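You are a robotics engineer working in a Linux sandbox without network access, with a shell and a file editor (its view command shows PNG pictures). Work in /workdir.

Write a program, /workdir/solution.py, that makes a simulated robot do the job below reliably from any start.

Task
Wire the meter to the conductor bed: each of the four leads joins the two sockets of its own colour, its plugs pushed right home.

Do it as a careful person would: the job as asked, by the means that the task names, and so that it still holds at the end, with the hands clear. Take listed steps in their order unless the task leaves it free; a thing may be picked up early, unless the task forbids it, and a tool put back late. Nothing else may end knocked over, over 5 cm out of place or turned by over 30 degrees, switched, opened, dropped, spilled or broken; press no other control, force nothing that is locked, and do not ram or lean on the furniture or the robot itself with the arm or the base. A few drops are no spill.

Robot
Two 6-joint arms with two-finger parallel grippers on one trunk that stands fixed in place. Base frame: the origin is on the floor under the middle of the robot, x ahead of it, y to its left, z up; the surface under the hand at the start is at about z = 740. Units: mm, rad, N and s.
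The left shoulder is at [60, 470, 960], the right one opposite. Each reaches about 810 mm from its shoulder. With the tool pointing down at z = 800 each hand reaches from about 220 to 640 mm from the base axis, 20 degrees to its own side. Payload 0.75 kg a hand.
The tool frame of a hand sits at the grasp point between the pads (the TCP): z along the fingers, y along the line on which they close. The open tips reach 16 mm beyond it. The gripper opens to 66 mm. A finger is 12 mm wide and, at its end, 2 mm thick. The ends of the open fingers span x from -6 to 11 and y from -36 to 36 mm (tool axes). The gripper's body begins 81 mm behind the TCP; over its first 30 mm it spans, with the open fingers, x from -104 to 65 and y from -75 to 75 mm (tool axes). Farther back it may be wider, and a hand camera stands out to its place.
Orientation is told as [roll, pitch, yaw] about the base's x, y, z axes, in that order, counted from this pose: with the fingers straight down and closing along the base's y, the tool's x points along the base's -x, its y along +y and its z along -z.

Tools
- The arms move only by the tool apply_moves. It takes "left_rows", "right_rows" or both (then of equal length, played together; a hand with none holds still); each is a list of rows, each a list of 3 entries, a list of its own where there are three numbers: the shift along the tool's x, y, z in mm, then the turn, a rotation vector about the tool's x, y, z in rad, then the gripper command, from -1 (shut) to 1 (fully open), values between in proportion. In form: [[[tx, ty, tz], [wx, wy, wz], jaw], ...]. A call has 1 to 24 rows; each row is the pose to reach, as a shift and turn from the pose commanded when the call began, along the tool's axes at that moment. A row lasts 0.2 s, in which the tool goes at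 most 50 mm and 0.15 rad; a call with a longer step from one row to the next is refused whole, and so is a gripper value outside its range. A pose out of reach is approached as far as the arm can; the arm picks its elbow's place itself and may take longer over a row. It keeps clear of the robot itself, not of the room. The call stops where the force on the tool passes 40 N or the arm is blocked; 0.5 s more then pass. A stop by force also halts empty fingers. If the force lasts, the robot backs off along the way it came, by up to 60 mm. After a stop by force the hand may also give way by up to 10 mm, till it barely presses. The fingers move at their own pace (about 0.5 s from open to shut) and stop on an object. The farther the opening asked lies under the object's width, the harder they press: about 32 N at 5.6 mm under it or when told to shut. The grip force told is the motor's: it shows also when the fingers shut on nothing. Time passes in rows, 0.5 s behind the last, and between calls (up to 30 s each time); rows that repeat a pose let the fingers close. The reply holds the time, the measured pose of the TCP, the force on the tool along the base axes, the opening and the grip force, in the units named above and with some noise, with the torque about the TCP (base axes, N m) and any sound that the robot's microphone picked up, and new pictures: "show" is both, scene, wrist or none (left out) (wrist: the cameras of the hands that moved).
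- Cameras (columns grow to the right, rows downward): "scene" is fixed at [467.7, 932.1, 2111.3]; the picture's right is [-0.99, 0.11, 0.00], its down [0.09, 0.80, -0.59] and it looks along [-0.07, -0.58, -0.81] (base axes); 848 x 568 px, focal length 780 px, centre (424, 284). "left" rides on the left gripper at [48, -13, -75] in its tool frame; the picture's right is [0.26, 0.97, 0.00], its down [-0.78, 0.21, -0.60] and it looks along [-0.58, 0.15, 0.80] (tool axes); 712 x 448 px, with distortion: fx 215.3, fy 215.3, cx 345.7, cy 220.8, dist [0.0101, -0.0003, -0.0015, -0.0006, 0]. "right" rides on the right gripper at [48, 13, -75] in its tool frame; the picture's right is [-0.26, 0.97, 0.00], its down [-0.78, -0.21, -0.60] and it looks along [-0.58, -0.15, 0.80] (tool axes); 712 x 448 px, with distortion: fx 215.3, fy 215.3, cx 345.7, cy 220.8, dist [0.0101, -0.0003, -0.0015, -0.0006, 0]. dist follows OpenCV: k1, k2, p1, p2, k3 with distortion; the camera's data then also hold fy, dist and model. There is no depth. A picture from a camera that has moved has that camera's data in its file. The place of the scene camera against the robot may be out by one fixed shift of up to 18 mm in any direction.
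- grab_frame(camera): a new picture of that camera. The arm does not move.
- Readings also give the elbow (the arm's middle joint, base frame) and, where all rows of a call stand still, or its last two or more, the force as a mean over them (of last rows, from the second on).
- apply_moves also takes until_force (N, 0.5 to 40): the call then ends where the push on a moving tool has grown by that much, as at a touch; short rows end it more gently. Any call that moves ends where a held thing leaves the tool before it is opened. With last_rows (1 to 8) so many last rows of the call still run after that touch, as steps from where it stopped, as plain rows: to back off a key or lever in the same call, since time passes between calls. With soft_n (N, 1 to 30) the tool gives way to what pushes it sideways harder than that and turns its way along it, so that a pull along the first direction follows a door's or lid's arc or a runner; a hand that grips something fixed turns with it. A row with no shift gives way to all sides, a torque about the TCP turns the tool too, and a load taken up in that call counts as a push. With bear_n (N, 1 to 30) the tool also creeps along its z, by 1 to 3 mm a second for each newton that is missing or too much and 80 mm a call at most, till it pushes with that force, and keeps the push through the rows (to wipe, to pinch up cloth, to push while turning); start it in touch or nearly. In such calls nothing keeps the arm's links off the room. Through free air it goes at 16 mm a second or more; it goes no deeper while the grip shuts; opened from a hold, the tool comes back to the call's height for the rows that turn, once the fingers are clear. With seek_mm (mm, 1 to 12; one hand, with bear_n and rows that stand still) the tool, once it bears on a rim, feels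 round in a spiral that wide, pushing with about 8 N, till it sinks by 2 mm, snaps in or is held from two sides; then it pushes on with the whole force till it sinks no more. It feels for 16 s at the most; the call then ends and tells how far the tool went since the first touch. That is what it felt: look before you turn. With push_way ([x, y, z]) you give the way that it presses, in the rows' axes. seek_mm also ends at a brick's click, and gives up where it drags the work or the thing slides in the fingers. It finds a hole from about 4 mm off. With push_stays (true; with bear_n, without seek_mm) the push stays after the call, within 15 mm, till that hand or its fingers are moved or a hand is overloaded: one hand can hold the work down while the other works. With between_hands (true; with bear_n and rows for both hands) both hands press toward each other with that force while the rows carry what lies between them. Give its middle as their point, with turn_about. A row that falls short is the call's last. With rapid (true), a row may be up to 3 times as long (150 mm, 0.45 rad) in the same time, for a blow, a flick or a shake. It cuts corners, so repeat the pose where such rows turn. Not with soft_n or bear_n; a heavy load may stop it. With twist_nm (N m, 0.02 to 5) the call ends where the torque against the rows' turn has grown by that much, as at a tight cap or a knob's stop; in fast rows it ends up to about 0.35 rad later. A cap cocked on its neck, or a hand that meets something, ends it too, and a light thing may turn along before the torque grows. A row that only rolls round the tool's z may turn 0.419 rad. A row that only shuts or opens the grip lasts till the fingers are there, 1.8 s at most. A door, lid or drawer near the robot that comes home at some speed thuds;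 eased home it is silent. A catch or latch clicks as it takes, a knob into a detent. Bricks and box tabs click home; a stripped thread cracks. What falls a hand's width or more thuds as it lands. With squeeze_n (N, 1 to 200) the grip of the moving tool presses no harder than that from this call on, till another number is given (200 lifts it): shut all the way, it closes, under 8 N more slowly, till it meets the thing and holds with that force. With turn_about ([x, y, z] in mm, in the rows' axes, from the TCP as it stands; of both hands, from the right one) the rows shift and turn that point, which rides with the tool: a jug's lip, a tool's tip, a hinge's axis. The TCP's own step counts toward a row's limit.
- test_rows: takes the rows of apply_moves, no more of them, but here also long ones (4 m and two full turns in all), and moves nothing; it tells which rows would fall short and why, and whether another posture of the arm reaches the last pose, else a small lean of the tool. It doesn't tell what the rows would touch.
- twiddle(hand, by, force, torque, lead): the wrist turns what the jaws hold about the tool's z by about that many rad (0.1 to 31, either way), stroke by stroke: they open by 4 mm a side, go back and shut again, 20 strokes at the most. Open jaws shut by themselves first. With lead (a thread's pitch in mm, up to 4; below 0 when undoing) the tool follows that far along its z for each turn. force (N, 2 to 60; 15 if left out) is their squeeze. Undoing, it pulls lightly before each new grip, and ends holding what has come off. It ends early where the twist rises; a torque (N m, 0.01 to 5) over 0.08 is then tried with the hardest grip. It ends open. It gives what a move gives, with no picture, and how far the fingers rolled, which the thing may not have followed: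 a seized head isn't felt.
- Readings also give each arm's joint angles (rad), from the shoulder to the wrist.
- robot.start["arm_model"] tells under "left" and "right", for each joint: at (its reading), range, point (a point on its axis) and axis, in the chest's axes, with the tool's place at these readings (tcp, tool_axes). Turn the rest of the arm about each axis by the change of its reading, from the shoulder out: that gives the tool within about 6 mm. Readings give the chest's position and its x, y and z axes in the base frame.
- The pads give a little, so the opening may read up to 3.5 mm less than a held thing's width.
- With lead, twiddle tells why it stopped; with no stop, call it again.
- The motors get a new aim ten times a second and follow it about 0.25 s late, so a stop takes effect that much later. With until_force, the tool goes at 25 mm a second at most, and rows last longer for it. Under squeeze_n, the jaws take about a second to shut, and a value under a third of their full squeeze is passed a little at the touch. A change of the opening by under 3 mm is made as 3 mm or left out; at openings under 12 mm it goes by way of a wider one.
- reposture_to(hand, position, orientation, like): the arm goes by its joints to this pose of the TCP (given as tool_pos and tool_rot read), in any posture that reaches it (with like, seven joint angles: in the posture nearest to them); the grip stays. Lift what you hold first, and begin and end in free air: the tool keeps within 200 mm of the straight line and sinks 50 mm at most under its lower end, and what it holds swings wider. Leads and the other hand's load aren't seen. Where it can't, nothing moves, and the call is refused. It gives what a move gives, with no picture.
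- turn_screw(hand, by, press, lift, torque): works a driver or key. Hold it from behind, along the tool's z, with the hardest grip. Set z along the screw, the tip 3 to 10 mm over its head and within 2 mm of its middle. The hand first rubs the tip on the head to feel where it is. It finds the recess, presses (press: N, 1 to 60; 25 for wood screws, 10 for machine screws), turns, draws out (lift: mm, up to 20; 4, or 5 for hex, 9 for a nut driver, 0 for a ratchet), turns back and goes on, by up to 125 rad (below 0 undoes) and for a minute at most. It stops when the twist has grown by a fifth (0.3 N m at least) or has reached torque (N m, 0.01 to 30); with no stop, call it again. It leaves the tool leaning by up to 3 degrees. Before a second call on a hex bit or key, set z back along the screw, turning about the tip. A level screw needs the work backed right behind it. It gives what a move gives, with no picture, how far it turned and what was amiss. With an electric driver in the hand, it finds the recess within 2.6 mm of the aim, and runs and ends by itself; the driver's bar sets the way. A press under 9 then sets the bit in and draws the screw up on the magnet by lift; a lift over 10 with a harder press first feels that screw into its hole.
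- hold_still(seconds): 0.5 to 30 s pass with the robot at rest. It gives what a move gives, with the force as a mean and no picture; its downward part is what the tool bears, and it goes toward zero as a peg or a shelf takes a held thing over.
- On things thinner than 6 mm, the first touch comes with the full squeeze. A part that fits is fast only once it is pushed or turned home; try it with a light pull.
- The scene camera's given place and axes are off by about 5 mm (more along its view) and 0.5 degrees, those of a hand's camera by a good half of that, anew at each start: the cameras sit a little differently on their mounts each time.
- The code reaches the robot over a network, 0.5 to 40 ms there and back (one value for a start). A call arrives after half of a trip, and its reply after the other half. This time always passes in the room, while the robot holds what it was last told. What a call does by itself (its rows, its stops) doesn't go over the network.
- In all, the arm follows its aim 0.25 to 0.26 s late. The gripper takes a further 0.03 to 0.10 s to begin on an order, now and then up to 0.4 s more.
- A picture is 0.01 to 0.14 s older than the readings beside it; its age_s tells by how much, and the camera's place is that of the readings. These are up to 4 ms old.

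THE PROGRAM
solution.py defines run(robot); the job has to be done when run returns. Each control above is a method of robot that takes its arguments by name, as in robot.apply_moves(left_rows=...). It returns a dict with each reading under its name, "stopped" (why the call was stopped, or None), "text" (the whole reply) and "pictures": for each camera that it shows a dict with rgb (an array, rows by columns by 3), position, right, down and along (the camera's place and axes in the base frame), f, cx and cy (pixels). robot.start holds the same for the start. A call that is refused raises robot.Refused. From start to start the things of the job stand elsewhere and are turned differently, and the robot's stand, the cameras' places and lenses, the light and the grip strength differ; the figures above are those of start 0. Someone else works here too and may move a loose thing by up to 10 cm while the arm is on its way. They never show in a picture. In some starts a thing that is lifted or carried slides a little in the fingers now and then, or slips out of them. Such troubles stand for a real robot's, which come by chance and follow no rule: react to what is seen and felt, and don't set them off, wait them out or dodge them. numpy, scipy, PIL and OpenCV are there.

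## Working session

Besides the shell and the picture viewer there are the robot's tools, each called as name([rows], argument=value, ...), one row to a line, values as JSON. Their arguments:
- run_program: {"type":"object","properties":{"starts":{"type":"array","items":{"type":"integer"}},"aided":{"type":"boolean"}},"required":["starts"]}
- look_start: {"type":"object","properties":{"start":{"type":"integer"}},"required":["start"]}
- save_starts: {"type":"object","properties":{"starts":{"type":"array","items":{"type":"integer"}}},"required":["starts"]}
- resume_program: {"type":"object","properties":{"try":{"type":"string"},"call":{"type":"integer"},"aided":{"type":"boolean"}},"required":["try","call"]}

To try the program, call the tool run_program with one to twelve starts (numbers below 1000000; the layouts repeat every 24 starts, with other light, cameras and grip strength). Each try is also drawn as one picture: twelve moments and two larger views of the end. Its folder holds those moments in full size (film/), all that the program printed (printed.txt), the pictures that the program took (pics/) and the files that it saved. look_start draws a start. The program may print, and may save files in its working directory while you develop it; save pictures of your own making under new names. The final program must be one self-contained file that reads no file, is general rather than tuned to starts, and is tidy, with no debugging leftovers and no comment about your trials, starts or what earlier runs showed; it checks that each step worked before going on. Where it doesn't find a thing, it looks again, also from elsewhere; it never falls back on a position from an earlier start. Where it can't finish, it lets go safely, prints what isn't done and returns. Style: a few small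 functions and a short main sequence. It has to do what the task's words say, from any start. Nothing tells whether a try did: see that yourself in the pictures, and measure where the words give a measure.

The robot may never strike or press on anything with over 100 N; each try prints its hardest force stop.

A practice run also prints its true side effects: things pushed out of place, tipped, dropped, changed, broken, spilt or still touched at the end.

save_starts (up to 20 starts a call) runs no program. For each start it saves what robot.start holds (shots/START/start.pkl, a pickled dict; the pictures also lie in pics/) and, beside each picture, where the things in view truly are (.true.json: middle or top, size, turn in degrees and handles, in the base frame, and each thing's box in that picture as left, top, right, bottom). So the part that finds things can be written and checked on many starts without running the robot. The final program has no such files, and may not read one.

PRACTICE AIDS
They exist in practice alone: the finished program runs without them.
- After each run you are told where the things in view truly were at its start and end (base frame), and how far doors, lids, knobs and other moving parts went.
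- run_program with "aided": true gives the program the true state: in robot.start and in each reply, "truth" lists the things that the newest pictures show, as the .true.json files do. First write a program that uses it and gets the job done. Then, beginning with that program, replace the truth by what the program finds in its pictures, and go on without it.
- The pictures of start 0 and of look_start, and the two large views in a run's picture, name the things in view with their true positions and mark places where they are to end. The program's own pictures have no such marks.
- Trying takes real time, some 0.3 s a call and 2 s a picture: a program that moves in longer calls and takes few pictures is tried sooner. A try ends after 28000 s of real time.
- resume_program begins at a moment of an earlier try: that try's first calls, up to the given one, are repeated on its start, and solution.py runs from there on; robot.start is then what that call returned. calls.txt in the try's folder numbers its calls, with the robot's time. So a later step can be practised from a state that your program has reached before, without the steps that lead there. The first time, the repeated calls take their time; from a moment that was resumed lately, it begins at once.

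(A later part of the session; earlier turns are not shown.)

View /workdir/view/a.png

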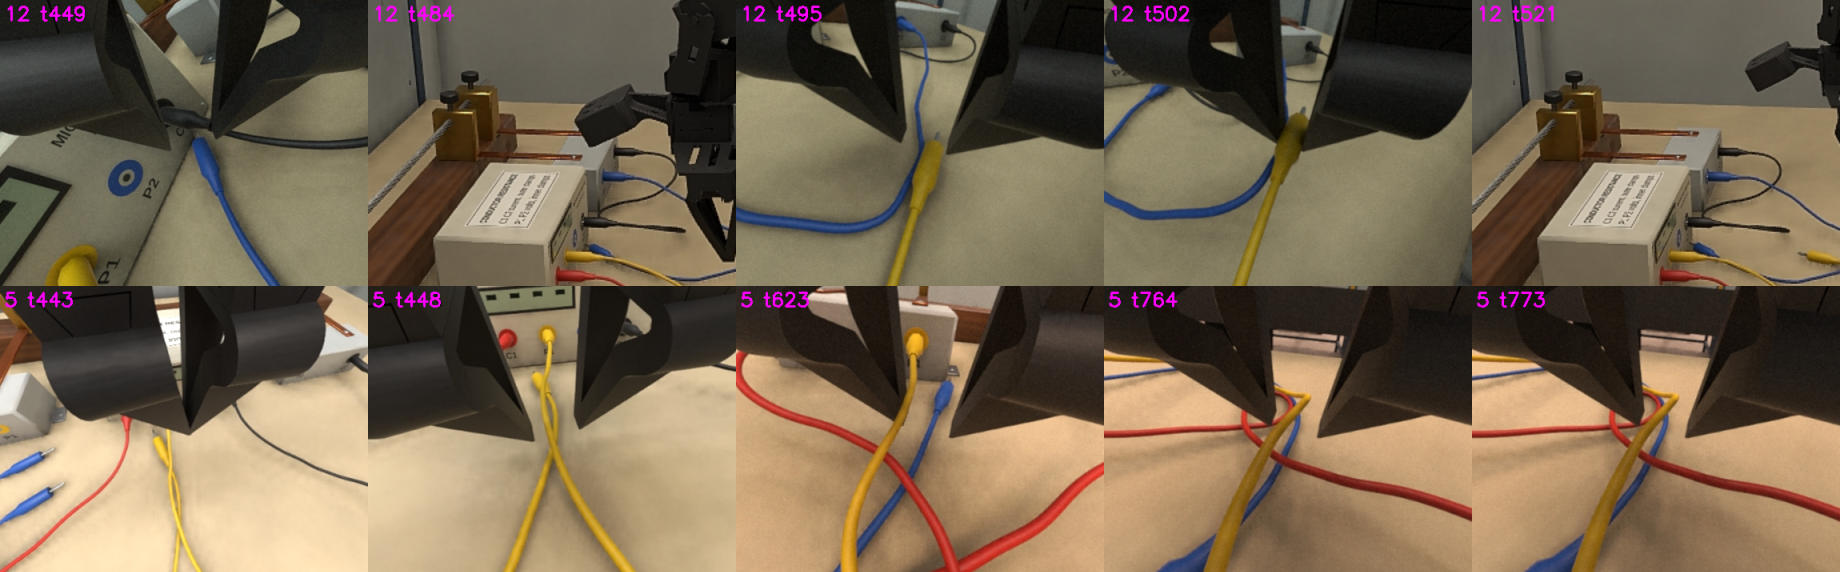

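```bash
cd /workdir && wc -l dev/main.py && sed -n 1,420p dev/main.py
```

```text
1246 dev/main.py
"""Wire the meter to the conductor bed: every lead joins the two sockets of its own colour.

Sockets and plugs are found with the hand cameras by fitting their outlines. A plug is taken from the
table, lined up with its socket as seen between the fingers, eased in, pressed home and checked.
"""
from contextlib import contextmanager, suppress
from dataclasses import dataclass

import cv2
import numpy as np
from scipy import ndimage
from scipy.optimize import least_squares
from scipy.spatial.transform import Rotation

COLOURS = ("blue", "black", "red", "yellow")
UP = np.array([0.0, 0.0, 1.0])
DOWN = np.diag([-1.0, 1.0, -1.0])
TABLE = 740.0
PLATE_X, PLATE_Z = 180.0, 830.0  # front and top of the robot's own base plate
CASE_HEIGHT, LOOP_HEIGHT = 105.0, 130.0  # how high the meter and the loops of the cords may stand

# Plug: pin length, and radius against the distance behind its shoulder. Socket: the coloured ring's radii.
PIN, BARREL = 16.0, 6.2
PROFILE = ([0.0, 29.0, 32.0, 43.0], [BARREL, BARREL, 4.1, 2.6])
RING_OUTER, RING_INNER = 11.1, 5.05
CORD, SLACK = 2.0, 330.0  # a cord's radius, and how far a free end may safely be drawn from the plugged one

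# One finger in tool axes, y counted from its pad: corners of its hull, and the edges that its camera sees.
FINGER = np.array([(-1.5, 0, 16), (7.5, 0, 16), (7.5, 2, 16), (-17.7, 4.8, -24), (17, 18, -24), (-30, 7.5, -48),
                   (27, 5.5, -46), (25, 26, -46), (-30, 36, -60), (20, 26, -66), (-30, 7, -80)])
FINGER_EDGES = np.array([[(-17.7, 4.8, -24), (-1.5, 0, 16)], [(0, 0, 16), (6, 0, 16)],
                         [(7.4, 4.3, 16), (11.1, 13.8, -4)]])
PALM = np.array([(-35, 75, -81), (35, 75, -81), (-104, 30, -81), (65, 30, -81)])

# The grip: the fingers lean towards the pin, so that their knuckles stay clear of the socket's panel.
LEAN = np.radians(22)
GRIP = np.array([0.9, 0.0, 11.8])
BEHIND = 17.0
THICK, AJAR, OPEN, WIDE = 12.6, 17.0, 26.0, 66.0  # openings; from the first on, more than a plug is in the grip

# The six moving joints: their places in the readings, their friction (rad) and their give (rad per N mm).
JOINTS = [0, 1, 3, 4, 5, 6]
FRICTION = np.array([2.0, 15.0, 8.0, 3.0, 4.5, 4.0]) / 1000
GIVE = 1 / np.array([80e3, 280e3, 350e3, 90e3, 110e3, 100e3])
SWING = 9200.0  # the most torque asked of the first joint; with more the arm counts as blocked
import pickle  #DBG
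np.set_printoptions(precision=2, suppress=True, linewidth=220)  #DBG
LIMIT = 1500  #DBG
DBG = dict(file=None, n=0, arm=None)  #DBG
def log(*a):  #DBG
    DBG["file"] = DBG["file"] or open("log.txt", "w")  #DBG
    print(f"{DBG['arm'].reply['time']:.0f}" if DBG["arm"] else "", *a, file=DBG["file"], flush=True)  #DBG
def truth(arm, colour, near):  #DBG
    t = [(t["centre"], t["tilt"], t.get("yaw")) for t in arm.reply.get("truth", []) if t["name"].startswith(colour) and "plug" in t["name"]]  #DBG
    return min(t, key=lambda t: np.linalg.norm(t[0] - near)) if t else ""  #DBG


class Setback(Exception):
    """A step did not work out."""


class Hemmed(Setback):
    """The plug that comes with this lies where it cannot be gripped cleanly."""


@dataclass(eq=False)
class Thing:
    """A plug (at its shoulder, way of its pin) or a socket (at its mouth, way into it)."""
    colour: str
    at: np.ndarray
    way: np.ndarray
    score: float = 1.0  # how well its picture matches
    crowded: float = 0.0
    gap: float = None  # of a socket: how far its plug seems to stand out; None while it is empty
    home: bool = False


# ---------------------------------------------------------------- geometry

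def unit(v):
    return v / np.linalg.norm(v, axis=-1, keepdims=True)


def turn(v):
    return Rotation.from_rotvec(v).as_matrix()


def turn_of(R):
    return Rotation.from_matrix(R).as_rotvec()


def heading(yaw, pitch=0.0):
    return np.array([np.cos(yaw) * np.cos(pitch), np.sin(yaw) * np.cos(pitch), np.sin(pitch)])


def angles(way):
    return np.arctan2(way[1], way[0]), np.arcsin(way[2])


def lattice(*ranges):
    return np.stack(np.meshgrid(*ranges, indexing="ij"), -1).reshape(-1, len(ranges)).astype(float)


def around(size, step):
    return np.arange(-(size // step), size // step + 1) * step


def hand_axes(yaw, lean=0.0, roll=0.0):
    """Tool axes for a level pin of this yaw: the fingers lean towards the pin and are rolled about it."""
    return Rotation.from_euler("yxz", [-lean, roll, yaw]).as_matrix() @ DOWN


def pin_way(lean):
    return np.array([-np.cos(lean), 0.0, np.sin(lean)])


def both_sides(points):
    return np.r_[points, points * [1, -1, 1]]


def lookup(image, uv):
    return ndimage.map_coordinates(image, [uv[..., 1], uv[..., 0]], order=1)


# ---------------------------------------------------------------- pictures

class View:
    """A hand camera's picture with its place, its colours and the part that the fingers leave free."""

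    def __init__(self, picture, p, R, width, offset, skew):
        self.p, self.R, self.width = p, R, width
        self.eye = p + (picture["position"] - p) @ skew - R @ offset
        self.axes = Rotation.from_matrix([picture[k] for k in ("right", "down", "along")]).as_matrix() @ skew
        self.focal = np.array([picture["f"], picture.get("fy", picture["f"])])
        self.centre = np.array([picture["cx"], picture["cy"]])
        self.dist = picture.get("dist", np.zeros(5))
        rgb = np.asarray(picture["rgb"], float)
        free = np.ones(rgb.shape[:2], np.uint8)
        for finger in np.split(both_sides(FINGER + [0, width / 2, 0]), 2):
            cv2.fillConvexPoly(free, cv2.convexHull(self.project(p + finger @ R.T).round().astype(np.int32)), 0)
        self.free = cv2.erode(free, np.ones((5, 5)), borderValue=0).astype(float)
        red, green, blue = tone = np.moveaxis(rgb / self.table_colour(rgb), 2, 0)
        light = tone.max(0)
        self.tint = {"blue": blue - 1.3 * red, "red": red - green, "yellow": green - blue}
        self.mask = {c: np.clip(tint / np.maximum(light, 0.3) / 0.35 - 0.65, 0, 1) for c, tint in self.tint.items()}
        light = np.maximum(tone[:2].max(0), 0.7 * blue)
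        shade = light / cv2.morphologyEx(light + 0.01, cv2.MORPH_CLOSE, np.ones((55, 55)))
        self.mask["black"] = np.clip((0.68 - shade) / 0.25, 0, 1) * (1 - np.max(list(self.mask.values()), 0))
        self.tint["black"] = -np.minimum(light, 0.7)
        self.rgb, self.lasts = rgb, []  #DBG

    def table_colour(self, rgb):
        uv = self.project(lattice(np.arange(230, 500, 4), around(500, 4), [TABLE]))
        uv = uv[lookup(self.free, uv) > 0.5].astype(int)
        seen = rgb[uv[:, 1], uv[:, 0]] if len(uv) > 20 else rgb[self.free > 0]
        return np.median(seen[seen.sum(1) >= 0.75 * np.percentile(seen.sum(1), 95)], 0) + 1e-3

    def project(self, points):
        ahead = (points - self.eye) @ self.axes.T
        x, y = np.moveaxis(np.clip(ahead[..., :2] / np.maximum(ahead[..., 2:], 1e-3), -4, 4), -1, 0)
        r = np.minimum(x * x + y * y, 9)
        k1, k2, p1, p2, k3 = self.dist
        gain = 1 + r * (k1 + r * (k2 + r * k3))
        return np.stack([x * gain + 2 * p1 * x * y + p2 * (r + 2 * x * x),
                         y * gain + 2 * p2 * x * y + p1 * (r + 2 * y * y)], -1) * self.focal + self.centre

    def shows(self, colour, points):
        """Per point: 0.5 where the colour shows, -0.5 where it does not, 0 where the point is hidden."""
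        return lookup((self.mask[colour] - 0.5) * self.free, self.project(points))

    def match(self, colour, inside, outside):
        return self.shows(colour, inside).mean(-1) - self.shows(colour, outside).mean(-1)


def find_edges(image, uv, along, reach):
    """Where the image falls most steeply across an outline: the places, the normals and the steepness."""
    normal = along[:, ::-1] * [-1, 1]
    steps = around(reach + 3, 0.25)
    line = uv[:, None] + steps[:, None] * normal[:, None]
    cut = sum(lookup(image, line + k * along[:, None]) for k in (-1, 0, 1)) / 3
    fall = -4 * ndimage.gaussian_filter1d(cut, 3, axis=1, order=1)
    best = np.argmax(fall[:, 12:-12], 1) + 12
    before, peak, after = (fall[np.arange(len(uv)), best + k] for k in (-1, 0, 1))
    shift = steps[best] + 0.125 * np.clip((before - after) / np.minimum(before - 2 * peak + after, -1e-6), -2, 2)
    return uv + shift[:, None] * normal, normal, peak


def fit(view, image, outline, start, spread, reaches, prior=None, masked=True):
    """Adjust the parameters of an outline to the picture; gives them and the share of the outline that fits."""
    x = np.array(start, float)
    prior = x.copy() if prior is None else prior
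    for reach in reaches:
        points, ways = outline(x)
        uv = view.project(points)
        along = unit(view.project(points + 0.1 * ways) - uv + 1e-9)
        found, normal, steep = find_edges(image, uv, along, reach)
        seen = (np.minimum(lookup(view.free, found), lookup(view.free, uv)) > 0.9) | (not masked)
        if seen.sum() < 8:
            return x, 0.0
        used = seen & (steep > max(0.015, 0.25 * np.percentile(steep[seen], 80)))

        def misses(x):
            return ((view.project(outline(x)[0]) - found) * normal).sum(1)[used]

        def residuals(x):
            miss = misses(x)
            return np.r_[miss / (1 + (5 * miss / reach) ** 2) ** 0.25, 0.4 * (x - prior) / spread]

        x = least_squares(residuals, x, x_scale=spread, max_nfev=12).x
    view.lasts.append((view.project(outline(x)[0]), found, used, 0))  #DBG
    return x, (abs(misses(x)) < 0.8).sum() / max(seen.sum(), 0.5 * len(seen))


def finger_outline(view, offset):
    first, last = FINGER_EDGES[:, 0], FINGER_EDGES[:, 1]
    points = np.linspace(first, last, 11)[1:-1].reshape(-1, 3) + [0, view.width / 2, 0]
    ways = np.tile(unit(last - first), (9, 1))
    return view.p + (both_sides(points) + offset) @ view.R.T, np.r_[-ways, ways * [1, -1, 1]] @ view.R.T


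def plug_outline(eye, at, way):
    """Points and directions of a plug's silhouette: the rim of its shoulder, then its sides from there on."""
    side = unit(np.cross(way, eye - at))
    front = np.cross(side, way)
    ahead = (eye - at) @ way
    arc = np.radians(np.linspace(-50, 50, 9))[:, None]
    rim = at + BARREL * (np.sin(arc) * side - np.sign(ahead) * np.cos(arc) * front)
    rim_ways = np.sin(arc) * front + np.sign(ahead) * np.cos(arc) * side
    back = np.repeat(np.r_[np.linspace(2.5, 27.5, 12), 29.8, 31, np.linspace(34, 41, 5)], 2)[:, None]
    sign = np.resize([-1, 1], back.shape)
    radius = np.interp(back, *PROFILE)
    slope = (radius - np.interp(back + 0.1, *PROFILE)) / 0.1
    cos = np.clip((radius + slope * (ahead + back)) / ((eye - at) @ front), -0.95, 0.95)
    out = cos * front + sign * np.sqrt(1 - cos ** 2) * side
    return np.r_[rim, at - back * way + radius * out], np.r_[rim_ways, sign * (way + slope * out)]


def circle(at, way, radius, degrees):
    side = unit(np.cross(UP, way))
    arc = np.radians(degrees)[:, None]
    out = np.cos(arc) * side + np.sin(arc) * np.cross(way, side)
    return at + radius * out, np.cross(out, way)


def ring_outline(at, way, swell):
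    outer, outer_ways = circle(at, way, RING_OUTER + swell, np.arange(0, 360, 10))
    inner, inner_ways = circle(at, way, RING_INNER - swell, np.arange(0, 360, 20))
    return np.r_[outer, inner], np.r_[outer_ways, -inner_ways]


def plug_marks(view, at, way, marks):
    """Points given as (ahead of the shoulder, beside the axis), for many poses of a plug at once."""
    way = np.broadcast_to(way, at.shape)
    return at[:, None] + np.asarray(marks) @ np.stack([way, unit(np.cross(way, view.eye - at))], 1)


def plug_match(view, colour, at, way):
    inside = np.r_[lattice((-3, -10, -17, -24), (-4, 0, 4)), lattice((-33, -38, -43, -48), [0])]
    outside = np.r_[lattice((-3, -13, -23), (-10, 10)), lattice((-37, -44), (-7, 7)), lattice((9, 14, 20), (-4, 4))]
    return view.match(colour, plug_marks(view, at, way, inside), plug_marks(view, at, way, outside))


def overlaid(view, plug, height=0):
    """The share of a plug's barrel, or of the air above it, that shows the colour of another lead."""
    barrel = plug_marks(view, plug.at[None] + height * UP, plug.way, lattice(np.arange(-28, 0, 2), (-3, 0, 3)))
    return sum((view.shows(colour, barrel) > 0.1).mean() for colour in COLOURS if colour != plug.colour)


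def crowding(view, plug):
    """How much is in the way of a grip: up to 0.5 for things beside the plug, up to 1 more for a cord across it."""
    beside = plug_marks(view, plug.at[None], plug.way, lattice(around(12, 2) - BEHIND, (-17, -14, -11, 11, 14, 17)))
    taken = sum((view.shows(colour, beside) > 0.1).mean() for colour in COLOURS)
    return min(0.5, 2.5 * (taken + overlaid(view, plug, 15))) + min(1, 8 * overlaid(view, plug))


def fit_lying(view, colour, middle, way):
    """Fit a plug whose barrel lies about here; gives it with a merit that also counts a cord at the right end."""
    tint = -0.35 * np.log(0.02 - view.tint[colour]) if colour == "black" else view.tint[colour]  # out of its shadow
    x, quality = fit(view, tint, lambda x: plug_outline(view.eye, x[:3], heading(*x[3:])),
                     [*middle + 15 * way, *angles(way)], [15, 15, 15, 0.5, 0.05], (6, 4, 2, 2))
    plug = Thing(colour, x[:3], heading(*x[3:]), score=quality)
    ends = [plug.at + np.outer(np.arange(*span), plug.way) for span in ((-54, -34, 3), (5, 28, 3))]
    return quality + 0.4 * view.match(colour, *ends), plug


def lying_plugs(view, colour, spots):
    """The plugs of a colour that lie on the table at any of the spots."""
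    spots = spots[view.shows(colour, spots[:, None] + lattice((-2.5, 2.5), (-2.5, 2.5), [0])).mean(1) > 0.2]
    ways = [heading(yaw) for yaw in np.arange(0, 2 * np.pi, np.pi / 16)]
    scores = np.array([plug_match(view, colour, spots + 15 * way, way) for way in ways])
    rays, plugs = unit(spots - view.eye), []
    while len(spots) and scores.max() > 0.65:
        w, k = np.unravel_index(scores.argmax(), scores.shape)
        offsets, distance = spots - spots[k], np.linalg.norm(spots[k] - view.eye)
        same = (abs(offsets @ ways[w]) < 25) & (abs(offsets @ np.cross(UP, ways[w])) < 8)
        fits = []
        for nearer in (0, 18, -15) if distance < 200 else [0]:
            if all(merit < 1.05 for merit, _ in fits):
                fits += [fit_lying(view, colour, spots[j] - nearer * rays[j], ways[i])
                         for i, j in ((w, k), (w - 16, np.argmax(same * scores[w - 16])))]
        merit, plug = max(fits, key=lambda found: found[0])
        if merit > 0.7 and plug.score > 0.5 and abs(plug.at[2] - spots[k, 2]) < 8 + 0.12 * distance:
            plug.dbg = np.array([plug.score, scores.max(), crowding(view, plug), merit])  #DBG
            plug.score, plug.crowded = min(merit / 1.3, scores.max()), crowding(view, plug)
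            plugs.append(plug)
            axis = plug.at - np.outer(np.arange(0, 50, 4), plug.way) - view.eye
            same |= (np.linalg.norm(np.cross(rays[:, None], axis), axis=2) < 7).any(1) & (merit > 0.9)
        scores[:, same] = 0
    return plugs


def cord_pieces(view, colour, spots):
    """Straight pieces of a cord at any of the spots, each as the plug that would be gripped in the same way."""
    spots = spots - (BARREL - CORD) * UP
    spots = spots[view.shows(colour, spots) > 0]
    ways = [heading(yaw) for yaw in np.arange(0, np.pi, np.pi / 24)]
    lines = [lattice(around(15, 3), sides) for sides in ((-0.7, 0.7), (-7, -4.5), (4.5, 7))]
    shown = np.array([[view.shows(colour, plug_marks(view, spots, way, line)).mean(1) for way in ways] for line in lines])
    scores, pieces = shown[0] - shown[1:].max(0), []
    while len(spots) and scores.max() > 0.52:
        w, k = np.unravel_index(scores.argmax(), scores.shape)
        for way in (ways[w], -ways[w]):
            pieces.append(Thing(colour, spots[k] + BEHIND * way + (BARREL - CORD) * UP, way))
            pieces[-1].crowded = crowding(view, pieces[-1])
            pieces[-1].dbg = np.array([scores.max(), pieces[-1].crowded])  #DBG
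        scores[:, np.linalg.norm(spots - spots[k], axis=1) < 10] = 0
    return pieces


def find_rings(view, colour, spots, way, doubt=0.1):
    """The empty sockets of a colour at any of the spots, the clearest first."""
    marks = [circle(0, way, radius, np.arange(0, 360, step))[0] for radius, step in ((8, 30), (14.5, 30), (3.5, 90))]
    spots = spots[view.shows(colour, spots[:, None] + marks[0][::3]).max(1) > 0]
    scores = view.match(colour, spots[:, None] + marks[0], spots[:, None] + np.vstack(marks[1:]))
    while len(spots) and scores.max() > 0.35:
        best = spots[scores.argmax()]
        x, quality = fit(view, view.tint[colour], lambda x: ring_outline(x[:3], heading(*x[3:5]), x[5]),
                         [*best, *angles(way), 0], [15, 15, 15, doubt, doubt, 0.3], (4, 3, 2))
        view.ring = np.array([quality, scores.max(), x[5]])  #DBG
        if quality > 0.7:
            yield Thing(colour, x[:3], heading(*x[3:5]), score=quality)
        scores[np.linalg.norm(np.cross(spots - best, unit(best - view.eye)), axis=1) < 15] = 0


def held_plug(view, colour):
    """The plug between the fingers in tool axes, or None."""
    def pose(x):
        way = pin_way(LEAN + x[3]) + [0, x[4], 0]
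        return GRIP + x[0] * way + [0, x[1], -x[2]], way

    def seen_pose(x):
        at, way = pose(x)
        return view.p + view.R @ at, view.R @ way

    starts = lattice(np.arange(2, 32, 2), [0], np.arange(-4, 9, 2), np.radians(around(45, 5)), [0])
    at, way = np.array([seen_pose(x) for x in starts]).transpose(1, 0, 2)
    scores = plug_match(view, colour, at, way)
    if scores.max() < 0.45:
        return None
    usual = np.array([BEHIND, 0, 0, 0, 0])
    fits = [fit(view, view.tint[colour], lambda x: plug_outline(view.eye, *seen_pose(x)), start,
                [8, 1, 2, 0.15, 0.03], (5, 3, 2, 2), usual) for start in (usual, starts[scores.argmax()])]
    x, quality = max(fits, key=lambda found: found[1] - 0.3 * abs(found[0][3]))
    view.held = np.r_[x, quality, scores.max()]  #DBG
    return Thing(colour, *pose(x)) if quality > 0.6 else None


def seated_plug(view, socket):
    """A socket as it shows with its plug in it, or None."""
    def outline(x):
        way = heading(*x[3:5])
        points, ways = plug_outline(view.eye, x[:3], way)
        arc, arc_ways = circle(x[:3] + x[5] * way, way, RING_OUTER, np.arange(-10, 191, 10))
        return np.r_[points[19:], arc], np.r_[ways[19:], arc_ways]

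    spots = socket.at + lattice(np.arange(-16, 9, 2), around(16, 2), around(16, 4))
    scores = plug_match(view, socket.colour, spots, socket.way)
    if scores.max() < 0.5:
        return None
    x = spots[scores.argmax()]
    for _ in range(2):
        x, quality = max((fit(view, view.tint[socket.colour], outline, [*x[:3], *angles(socket.way), gap],
                              [15, 15, 15, 0.03, 0.02, 5], (6, 4, 2, 2)) for gap in (0, 7)), key=lambda found: found[1])
    view.seated = np.r_[x, quality, scores.max()]  #DBG
    mouth = x[:3] + x[5] * heading(*x[3:5])
    if quality < 0.75 or not -4 < x[5] < PIN or np.linalg.norm(mouth - socket.at) > 22:
        return None
    return Thing(socket.colour, mouth, socket.way, gap=x[5])


# ---------------------------------------------------------------- arms

class Arm:
    """One arm. Its joints sag and stick, so each is aimed beyond the angle at which it is to stop."""

    def __init__(self, robot, side):
        self.robot, self.side, self.sign = robot, side, 1 if side == "left" else -1
        model, chest = robot.start["arm_model"][side], np.array(robot.start["chest position"])
        self.zero, self.range, self.axes = (np.array(model[key])[JOINTS] for key in ("at", "range", "axis"))
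        self.axes = unit(self.axes)
        self.points = np.array(model["point"])[JOINTS] + chest
        self.tcp = np.array(model["tcp"]) + chest
        self.tool = Rotation.from_matrix(np.transpose(model["tool_axes"])).as_matrix()
        self.offset, self.skew = np.zeros(3), np.eye(3)  # how the camera's place and the hand's axes are misread
        self.snapped = False
        self.note(robot.start)
        self.aim = self.q - 0.6 * self.lag(self.q)
        self.jaw, self.busy, self.other = WIDE, False, None

    def note(self, reply):
        self.reply = reply
        self.snapped |= "snap" in str(reply.get("heard"))
        self.p = np.array(reply[self.side + "_tool_pos"], float)
        R = Rotation.from_euler("xyz", reply[self.side + "_tool_rot"]).as_matrix() @ DOWN
        self.q = self.solve(self.p, R, np.array(reply[self.side + "_joint angles"])[JOINTS])[0]
        self.R, self.width = self.skew.T @ R, reply[self.side + "_width"]
        DBG["arm"] = self  #DBG
        if reply is not self.robot.start:  #DBG
            open("pics.txt", "a").write(f"{reply['time']} " * len(reply["pictures"]))  #DBG
            open("truth.txt", "a").write(repr((reply["time"], self.side, self.p.tolist(), [(t["name"][:3], t["centre"], t.get("corners")) for t in reply.get("truth", [])])) + "\n")  #DBG
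```

```bash
cd /workdir && sed -n 420,850p dev/main.py
```

```text
            open("truth.txt", "a").write(repr((reply["time"], self.side, self.p.tolist(), [(t["name"][:3], t["centre"], t.get("corners")) for t in reply.get("truth", [])])) + "\n")  #DBG

    def pose(self, q):
        """Place, axes and Jacobian of the tool."""
        R, shift, axes, points = np.eye(3), np.zeros(3), [], []
        for step, axis, point in zip(turn(self.axes * (q - self.zero)[:, None]), self.axes, self.points):
            axes.append(R @ axis)
            points.append(R @ point + shift)
            shift, R = R @ (point - step @ point) + shift, R @ step
        p = R @ self.tcp + shift
        return p, R @ self.tool, np.c_[np.cross(axes, p - np.array(points)), 200 * np.array(axes)].T

    def solve(self, p, R, q):
        for _ in range(25):
            at, axes, J = self.pose(q)
            miss = np.r_[p - at, 200 * turn_of(R @ axes.T)]
            if np.linalg.norm(miss) < 0.01:
                break
            step = np.linalg.solve(J.T @ J + np.eye(6), J.T @ miss)
            q = np.clip(q + step * min(1, 0.3 / abs(step).max()), *self.range.T)
        return q, np.linalg.norm(miss) < 1

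    def route(self, q, p, R, step, swing):
        """Joint angles on the way to a pose: turning the way round that the wrist allows, and hopping over cords."""
        ends = []
        for at, axes in (self.pose(q)[:2], (p, R)):
            lean, roll, yaw = Rotation.from_matrix(axes @ DOWN).as_euler("yxz")
            ends.append(np.r_[at, (yaw + np.pi + self.sign * 0.8) % (2 * np.pi) - np.pi - self.sign * 0.8, -lean, roll])
        change = ends[1] - ends[0]
        count = int(max(np.linalg.norm(change[:3]) / step, np.linalg.norm(change[3:]) / swing)) + 1
        poses, route = np.linspace(*ends, count + 1), []
        gone = np.linalg.norm(poses[:, :2] - ends[0][:2], axis=1)
        if gone[-1] > 80:
            hop = np.minimum(ends[0][2] + gone, ends[1][2] + gone[::-1])
            poses[:, 2] = np.maximum(poses[:, 2], np.minimum(hop, TABLE + LOOP_HEIGHT))
        for pose in poses[1:]:
            q, reached = self.solve(pose[:3], hand_axes(*pose[3:]), q)
            route.append(q)
        return route if reached else None

    def ease(self, p, R):
        """How freely the arm moves at a pose: 0 out of reach, 55 at best."""
        route = self.route(self.zero, p, self.skew @ R, 150, 0.6)
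        if route is None or abs(route[-1][:, None] - self.range).min() < 0.08:
            return 0.0
        return min(55.0, np.linalg.svd(self.pose(route[-1])[2], compute_uv=False)[-1])

    def lag(self, q, way=0.0):
        stretch = np.linalg.norm((self.pose(q)[0] - self.points[0])[:2])
        return np.array([0, 0.027 + 5e-5 * (stretch - 450), 0, 0, 0, 0]) - way * FRICTION

    def send(self, aims, show="none"):
        """Play joint aims as rows, with the other arm out of the way; tells whether they ran to their end."""
        if self.other.busy:
            self.other.park()
        self.busy, fine = True, [self.aim]
        for aim in aims:
            (p0, R0, _), (p, R, _) = self.pose(fine[-1]), self.pose(aim)
            size = max(np.linalg.norm(p - p0) / 40, 8 * np.linalg.norm(turn_of(R0.T @ R)), 4 * abs(aim - fine[-1]).max())
            fine += list(np.linspace(fine[-1], aim, int(size) + 2)[1:])
        for first in range(1, len(fine), 24):
            p0, R0, _ = self.pose(self.aim)
            batch = fine[first:first + 24]
            rows = [[(R0.T @ (p - p0)).tolist(), turn_of(R0.T @ R).tolist(), self.jaw / 33 - 1]
                    for p, R, _ in map(self.pose, batch)]
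            last = first + 24 >= len(fine)
            try:
                self.note(self.robot.apply_moves(**{self.side + "_rows": rows}, show=show if last else "none"))
            except self.robot.Refused as refusal:
                raise Setback("the move was refused") from refusal
            self.aim = batch[-1]
            if self.reply["stopped"]:
                log("STOP", self.reply["stopped"], self.p)  #DBG
                self.aim = self.q - self.lag(self.q)
                return False
        return True

    def go(self, p, R, step=24, show="none"):
        route = self.route(self.q, p, self.skew @ R, step, 0.1)
        if route is None:
            raise Setback("the place is out of reach")
        rest, aim, way, aims = self.q, self.aim, np.zeros(6), []
        for q in route:
            moves = (abs(q - rest) > 0.0012) | ((q - rest) * way > 0)
            way, rest = np.where(moves, np.sign(q - rest), way), np.where(moves, q, rest)
            aim = np.where(moves, q - self.lag(q, way), aim)
            aims.append(aim)
        if not self.send(aims + [aim], show):
            raise Setback("the move was stopped")
        self.aim = aim + 0.6 * np.clip(self.q - rest, -0.02, 0.02)

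    def press(self, way, force, wiggle=0.0):
        """Load the joints so that the tool pushes with this force, wiggling in a figure of eight if asked."""
        J = self.pose(self.q)[2]
        rest = self.q - self.lag(self.q, np.clip(2000 * np.linalg.solve(J, np.r_[way, 0, 0, 0]), -1, 1))
        side, aims = np.cross(UP, way), []
        for phase in np.linspace(0, 2 * np.pi, 13 if wiggle else 1):
            load = force * way + wiggle * (0.5 * np.sin(2 * phase) * side - np.sin(phase) * UP)
            torque = load @ J[:3, 0]
            load -= side * (torque - np.clip(torque, -SWING, SWING)) / (side @ J[:3, 0])
            aims.append(rest + GIVE * (load @ J[:3]))
        return self.send([*np.linspace(self.aim, aims[0], 4)[1:], *aims, aims[-1]])

    def relax(self):
        self.send([self.q - self.lag(self.q)] * 2)

    def grip(self, jaw):
        self.jaw = jaw
        if not self.send([self.aim] * 3):
            self.send([self.aim] * 3)

    def holds(self):
        return self.jaw == 0 and self.width > 8

    def view(self):
        width = self.width + 1.4 * self.holds()
        return View(self.reply["pictures"][self.side], self.p, self.R, width, self.offset, self.skew)

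    def trim(self, ring, way):
        """Learn how the hand's axes are misread from a ring that is known to face this way; gives its place."""
        slant = turn(np.cross(way, ring.way))
        self.skew, self.R = self.skew @ slant, slant.T @ self.R
        return self.p + (ring.at - self.p) @ slant

    def look(self, p, R, step=24):
        self.go(p, R, step, "wrist")
        return self.view()

    def overlook(self, p, R):
        """A view from high up. The fingers shut to clear it, but only there, where no cord can be between them."""
        if self.jaw:
            self.go(p, R)
            self.jaw = 0
            self.send([self.aim] * 3, "wrist")
            return self.view()
        return self.look(p, R)

    def park(self):
        if self.p[2] < TABLE + LOOP_HEIGHT:
            self.go(np.r_[np.clip(self.p[0] - 20, 260, 440), self.p[1], TABLE + LOOP_HEIGHT + 10], self.R)
        self.go(np.array([320, 340 * self.sign, TABLE + 220]), hand_axes(0))
        self.busy = False

    def find_fingers(self):
        """Learn how the camera sits on its mount from where the open fingers show."""
        view = self.view()
        starts = [np.zeros(3), [-5, 0, 6], [5, 0, -6]]
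        self.offset = max((fit(view, view.tint["black"], lambda x: finger_outline(view, x), start, [10, 10, 10],
                               (20, 12, 6, 3, 2), np.zeros(3), masked=False) for start in starts), key=lambda f: f[1])[0]


# ---------------------------------------------------------------- planning

def nearest(things, at):
    return min(things, key=lambda thing: np.linalg.norm(thing.at - at))


def unfinished(sockets):
    return sorted({socket.colour for socket in sockets if socket.gap is None})


def started(plug, sockets):
    return any(socket.colour == plug.colour and socket.gap is not None for socket in sockets)


def before_panels(p, sockets, room):
    """The place nearest to p that leaves this room in front of the panels."""
    socket = nearest(sockets, p)
    p = p - max(0, room - (socket.at - p) @ socket.way) * socket.way
    return np.r_[max(p[0], PLATE_X + 65), p[1:]]


def roomy(arm, p, R, sockets, room):
    """A pose near a wanted one that keeps off the panels and is within the arm's reach."""
    p = before_panels(p, sockets, room)
    places = np.linspace(p, [340, 250 * arm.sign, p[2]], 16)
    return next((place for place in places if arm.ease(place, R) > 8), p), R


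def clearance(p, R, sockets):
    """The least room between the open hand and the panels, the plugs in them and the robot's plate."""
    corners = np.r_[FINGER + [0, OPEN / 2, 0], PALM]
    points = p + both_sides(np.r_[corners, (corners + corners[2]) / 2]) @ R.T
    rooms = [np.maximum(points[:, 0] - PLATE_X, points[:, 2] - PLATE_Z)]
    panel = nearest(sockets, p)
    rooms.append(np.maximum((panel.at - points) @ panel.way, points[:, 2] - TABLE - CASE_HEIGHT))
    for socket in sockets:
        if socket.gap is not None:
            for back in (10, 30, 50):
                rooms.append(np.linalg.norm(points - socket.at + back * socket.way, axis=1) - 12)
    return np.min(rooms)


def grip_pose(plug, lean, roll):
    """The tool pose in which the fingertips are just on the table on both sides of a lying plug."""
    R = hand_axes(angles(plug.way)[0], lean, roll)
    depth = (BARREL - (BARREL + 2) * abs(np.sin(roll))) / np.cos(roll)
    lowest = FINGER[1] if lean > 0 else FINGER[0]
    hold = np.array([FINGER[1, 0] / 2 + FINGER[0, 0] / 2, 0, 16])
    upward = np.array([-np.sin(lean), 0, -np.cos(lean)])
    hold = hold + ((lowest - hold) @ upward + depth) * upward
    return plug.at - BEHIND * plug.way - R @ hold, R


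def plan_grip(arm, plug, sockets, most_roll=30):
    """The cost, lean and roll of the best grip on a lying plug; the cost is endless where there is none."""
    options = []
    for lean, roll in lattice(np.degrees([LEAN]).tolist() + [8, -8], around(most_roll, 10)):
        pose = grip_pose(plug, *np.radians([lean, roll]))
        cost = abs(roll) + 2 * abs(np.degrees(LEAN) - lean) + 3 * max(0, 15 - clearance(*pose, sockets))
        options.append((cost, *np.radians([lean, roll])))
    best = (np.inf, LEAN, 0.0)
    for cost, lean, roll in sorted(options):
        if cost < best[0]:
            ease = arm.ease(*grip_pose(plug, lean, roll))
            best = min(best, (cost + max(0, 35 - ease) if ease > 12 else np.inf, lean, roll))
    return best


def plan_roll(arm, at, way):
    """The roll with which the arm best holds a plug in a pose, and the ease of it."""
    options = []
    for roll in np.radians(around(30, 10)):
        R = hand_axes(angles(way)[0], LEAN, roll)
        options.append((arm.ease(at - R @ (GRIP + BEHIND * pin_way(LEAN)), R) - 35 * abs(roll), roll))
    return max(options)


def lever(arm, socket):
    """How far beside the shoulder the push on a socket passes; from far across the arm cannot push hard."""
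    return abs(np.cross(socket.at - arm.points[0], socket.way)[2])


def margin(plug, sockets):
    """How far a plug lies from the table's edge or from the panels, where it would be hard to get."""
    return min(plug.at[0] - PLATE_X, nearest(sockets, plug.at).at[0] + 35 - plug.at[0])


def in_lane(thing, socket, length):
    """Whether a thing lies in front of a socket, where the cord from it comes down."""
    offset = socket.at - thing.at + BEHIND * thing.way
    return -20 < offset @ socket.way < length and abs(np.cross(offset, socket.way)[2]) < 38


def urgency(plug, plugs, sockets):
    """How soon a plug should be taken. Of a loose lead, the end that is left lying swings away from the other."""
    least = min(margin(other, sockets) for other in plugs if other.colour == plug.colour)
    if started(plug, sockets):
        return 40 - 0.3 * least
    return -0.3 * least - 2 * (margin(plug, sockets) - least)


def choose_socket(arm, plug, plugs, sockets):
    """The cost of the best socket that an arm can push a plug into, and the socket or None."""
    others = [other for other in plugs if other.colour != plug.colour or np.linalg.norm(other.at - plug.at) > 35]
    options = [(np.inf, None)]
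    for socket in sockets:
        if socket.colour == plug.colour and socket.gap is None and lever(arm, socket) < 515:
            covered = {other.colour for other in others if in_lane(other, socket, 220)}
            cost = 70 * len(covered) - 35 * (plug.colour in covered) + 0.05 * np.linalg.norm(socket.at - plug.at)
            if plan_roll(arm, socket.at, socket.way)[0] > 12:
                options.append((cost, socket))
    return min(options, key=lambda option: option[0])


def plan_job(arm, plug, plugs, sockets):
    """The costs of an arm's grip on a plug and of what follows, and the socket: None if it must change hands."""
    grip, lean, roll = plan_grip(arm, plug, sockets)
    cost, socket = choose_socket(arm, plug, plugs, sockets)
    if grip == np.inf:
        return 100, 150 + lever(arm, Thing(plug.colour, plug.at, heading(0))), socket
    if socket is None:
        cost = 60 + 200 * (not started(plug, sockets)) + choose_socket(arm.other, plug, plugs, sockets)[0]
    return grip, min(cost, 30) if clearance(*grip_pose(plug, lean, roll), sockets) < 0 else cost, socket


def tried(plug, attempts):
    """The arms that have taken on a plug at this place in vain."""
    return [arm for arm, other in attempts if other.colour == plug.colour and np.linalg.norm(other.at - plug.at) < 40]


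def choose_job(arms, plugs, sockets, attempts):
    """The arm, plug and socket to take on next, or None. A hard grip is not put off, as it gets no easier."""
    jobs = []
    for plug in (plug for plug in plugs if plug.colour in unfinished(sockets)):
        failed, options = tried(plug, attempts), []
        for arm in arms:
            grip, cost, socket = plan_job(arm, plug, plugs, sockets)
            cost += grip + 60 * failed.count(arm) + 0.1 * np.linalg.norm(plug.at[:2] - arm.points[0, :2])
            options.append((cost, grip, arm, socket))
        cost, grip, arm, socket = min(options, key=lambda option: option[0])
        cost += 60 * (plug.crowded + len(failed)) + 100 * (1 - plug.score) - urgency(plug, plugs, sockets)
        if len(failed) < 4 and cost < np.inf:
            jobs.append((cost - 0.75 * grip, arm, plug, socket))
    log("  jobs", [(round(j[0]), j[1].side[0], j[2].colour, j[2].at[:2].round(), j[3] and round(j[3].at[1])) for j in sorted(jobs, key=lambda j: j[0])[:8]])  #DBG
    return min(jobs, key=lambda job: job[0])[1:] if jobs else None


def clear_spot(views, sockets, near, sides):
    """A place for a plug between the edge and the panels and between two values of y, clear of what the views show."""
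    front = nearest(sockets, near).at[0] - 114
    places = lattice(np.arange(290, max(front, 300), 10), np.arange(min(sides), max(sides) + 1, 10), [TABLE + BARREL])
    patch = lattice(around(60, 4), around(48, 4), [0])
    weight = np.exp(-(patch[:, 0] / 40) ** 2 - (patch[:, 1] / 28) ** 2)
    taken = sum((view.shows(colour, places[:, None] + patch) > 0) @ weight for view in views for colour in COLOURS)
    return places[np.argmin(taken + 0.03 * np.linalg.norm(places - near, axis=1))]


# ---------------------------------------------------------------- looking

def inspect(arm, socket, empty=False):
    """Look at a socket from close by: note where it is, and whether its plug is missing or stands well out."""
    R = hand_axes(angles(socket.way)[0], LEAN, plan_roll(arm, socket.at, socket.way)[1])
    arm.jaw = WIDE
    for side, height in ((0, 40), (12, 55), (-12, 30)):
        p = socket.at - 55 * socket.way + [0, side, height]
        view = arm.look(np.r_[p[:2], max(p[2], TABLE + 70)], R)
        filled = None if empty else seated_plug(view, socket)
        spots = socket.at + lattice(around(20, 20), around(36, 2), around(36, 2))
        ring = None if filled else next(find_rings(view, socket.colour, spots, socket.way), None)
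        log("inspect", arm.side, socket.colour, socket.at, "seated", getattr(view, "seated", None), "ring", ring and (ring.at, ring.way, view.ring), truth(arm, socket.colour, socket.at) if socket.gap is not None else "")  #DBG
        if filled:
            socket.at, socket.gap = filled.at, filled.gap
        elif ring and ring.score > (0.75 if socket.gap is None else 0.9):
            socket.at, socket.gap, socket.home = arm.trim(ring, socket.way), None, False
        else:
            continue
        return True
    return False


def handiest(arms, socket):
    return min(arms, key=lambda arm: lever(arm, socket))


def spot_sockets(arm, p, sockets):
    """Look at the panels from a place, and add the sockets that are new and stand in line with the others."""
    view = arm.overlook(p, hand_axes(0, np.radians(40)))
    spots = lattice((450, 490, 530, 570), around(540, 2), np.arange(TABLE + 10, TABLE + 80, 2))
    rings = [ring for colour in COLOURS for ring in find_rings(view, colour, spots, heading(0))]
    log("rings", arm.side, [(r.colour, r.at.round()) for r in rings])  #DBG
    row = [thing.at for thing in sockets + rings if thing.colour != "black"]
    for ring in sorted(rings, key=lambda ring: -arm.sign * ring.at[1]) if len(row) > 1 else []:
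        known = [socket.at for socket in sockets if socket.colour == ring.colour]
        new = len(known) < 2 and all(np.linalg.norm(at - ring.at) > 100 for at in known)
        in_line = (abs(ring.at - np.median(row, 0))[[0, 2]] < 30).all()
        socket = Thing(ring.colour, ring.at, heading(0))
        if new and in_line and lever(arm, socket) < 515 and inspect(arm, socket, empty=True):
            sockets.append(socket)


def find_sockets(arms):
    """All sockets that can be found. They stand in one row, which tells the way into them."""
    sockets = []
    for x, y, z in ((370, 170, 160), (360, 330, 150), (360, 40, 140), (400, 240, 130), (320, 420, 150), (400, 100, 150)):
        for arm in arms:
            if len(sockets) < 2 * len(COLOURS):
                with suppress(Setback):
                    spot_sockets(arm, np.array([x, y * arm.sign, TABLE + z]), sockets)
    if len(sockets) > 4:
        x, y, _ = np.transpose([socket.at for socket in sockets])
        for socket in sockets:
            socket.way = heading(-np.arctan(np.polyfit(y, x, 1)[0]))
    log("sockets", [(s.colour, s.at.round()) for s in sockets], sockets[0].way)  #DBG
    return sockets


def survey(arm, sockets, wide=False):
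    """Views of the arm's side of the table."""
    places = ((0, 320), (-130, 320), (-150, 20), (-20, 20), (-70, 180)) if wide else ((0, 120), (-125, 120))
    front = min(420, min(socket.at[0] for socket in sockets) - 70)
    views = []
    for x, y in places if unfinished(sockets) else []:
        with suppress(Setback):
            p = np.array([max(front + x, 270), y * arm.sign, TABLE + 200])
            views.append(arm.overlook(p, hand_axes(0, np.radians(0 if x else 8))))
    return views


def loose_plugs(views, sockets):
    """The plugs that the views show lying on the table. One plug may come up several times."""
    spots = lattice(np.arange(PLATE_X, 580, 2), around(560, 2), [TABLE + BARREL])
    plugs = []
    for view in views:
        for plug in (plug for colour in unfinished(sockets) for plug in lying_plugs(view, colour, spots)):
            ray = unit(plug.at - view.eye)
            stuck = any(s.colour == plug.colour and s.gap is not None and plug.way @ s.way > 0.9 and
                        np.linalg.norm(np.cross(s.at - view.eye, ray)) < 40 for s in sockets)
            plug.at = view.eye + ray * (TABLE + BARREL - view.eye[2]) / ray[2]
            plug.way = heading(angles(plug.way)[0])
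            if not stuck and plug.at[0] > PLATE_X and (margin(plug, sockets) > 75 or plug.score > 0.74):
                plugs.append(plug)
    log("survey", [(p.colour, p.at[:2].round(), round(np.degrees(angles(p.way)[0])), p.dbg) for p in plugs])  #DBG
    return plugs


def free_pieces(view, colour, sockets, middle, size):
    """The pieces of a cord near a place that lie on the open table, not hanging from a socket."""
    spots = np.r_[middle[:2], TABLE + BARREL] + lattice(around(size, 1.5), around(size, 1.5), [0])
    spots = spots[(spots[:, 0] > PLATE_X + 30) & (spots[:, 0] < nearest(sockets, middle).at[0] - 20)]
    return [piece for piece in cord_pieces(view, colour, spots)
            if not any(s.colour == colour and s.gap is not None and in_lane(piece, s, 150) for s in sockets)]


def hidden_plug(views, colour, sockets):
    """Where a plug that does not show is likely to be: beyond where its cord runs off the open table."""
    pieces = [piece for view in views for piece in free_pieces(view, colour, sockets, view.p, 200)]
    if not pieces:
        return None
    piece = min(pieces, key=lambda piece: margin(piece, sockets))
    log("hidden", colour, piece.at, piece.way, len(pieces))  #DBG
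    return Thing(colour, piece.at + 70 * piece.way, piece.way, score=0.0)


def find_again(view, plug, span, find=lying_plugs):
    """The plug or piece of cord in a view that agrees best with one seen before, or None."""
    spots = plug.at - BEHIND * plug.way + lattice(around(span, 2), around(span, 2), [0])
    found = find(view, plug.colour, spots)
    log("  again", span, [(p.at, round(np.degrees(angles(p.way)[0])), p.dbg) for p in found[:4]], truth(DBG["arm"], plug.colour, plug.at))  #DBG
    costs = [np.linalg.norm(other.at - plug.at) - 10 * other.way @ plug.way - 30 * other.score for other in found]
    return found[np.argmin(costs)] if found else None


# ---------------------------------------------------------------- handling

def hover_over(arm, plug, sockets):
    """Find a plug again from above it, also where it has been moved meanwhile."""
    def look(height, span):
        cost, lean, roll = plan_grip(arm, plug, sockets)
        p, R = grip_pose(plug, lean, roll)
        p, R = np.r_[p[:2] - 15 * plug.way[:2], TABLE + height], R if cost < np.inf else hand_axes(0, LEAN)
```

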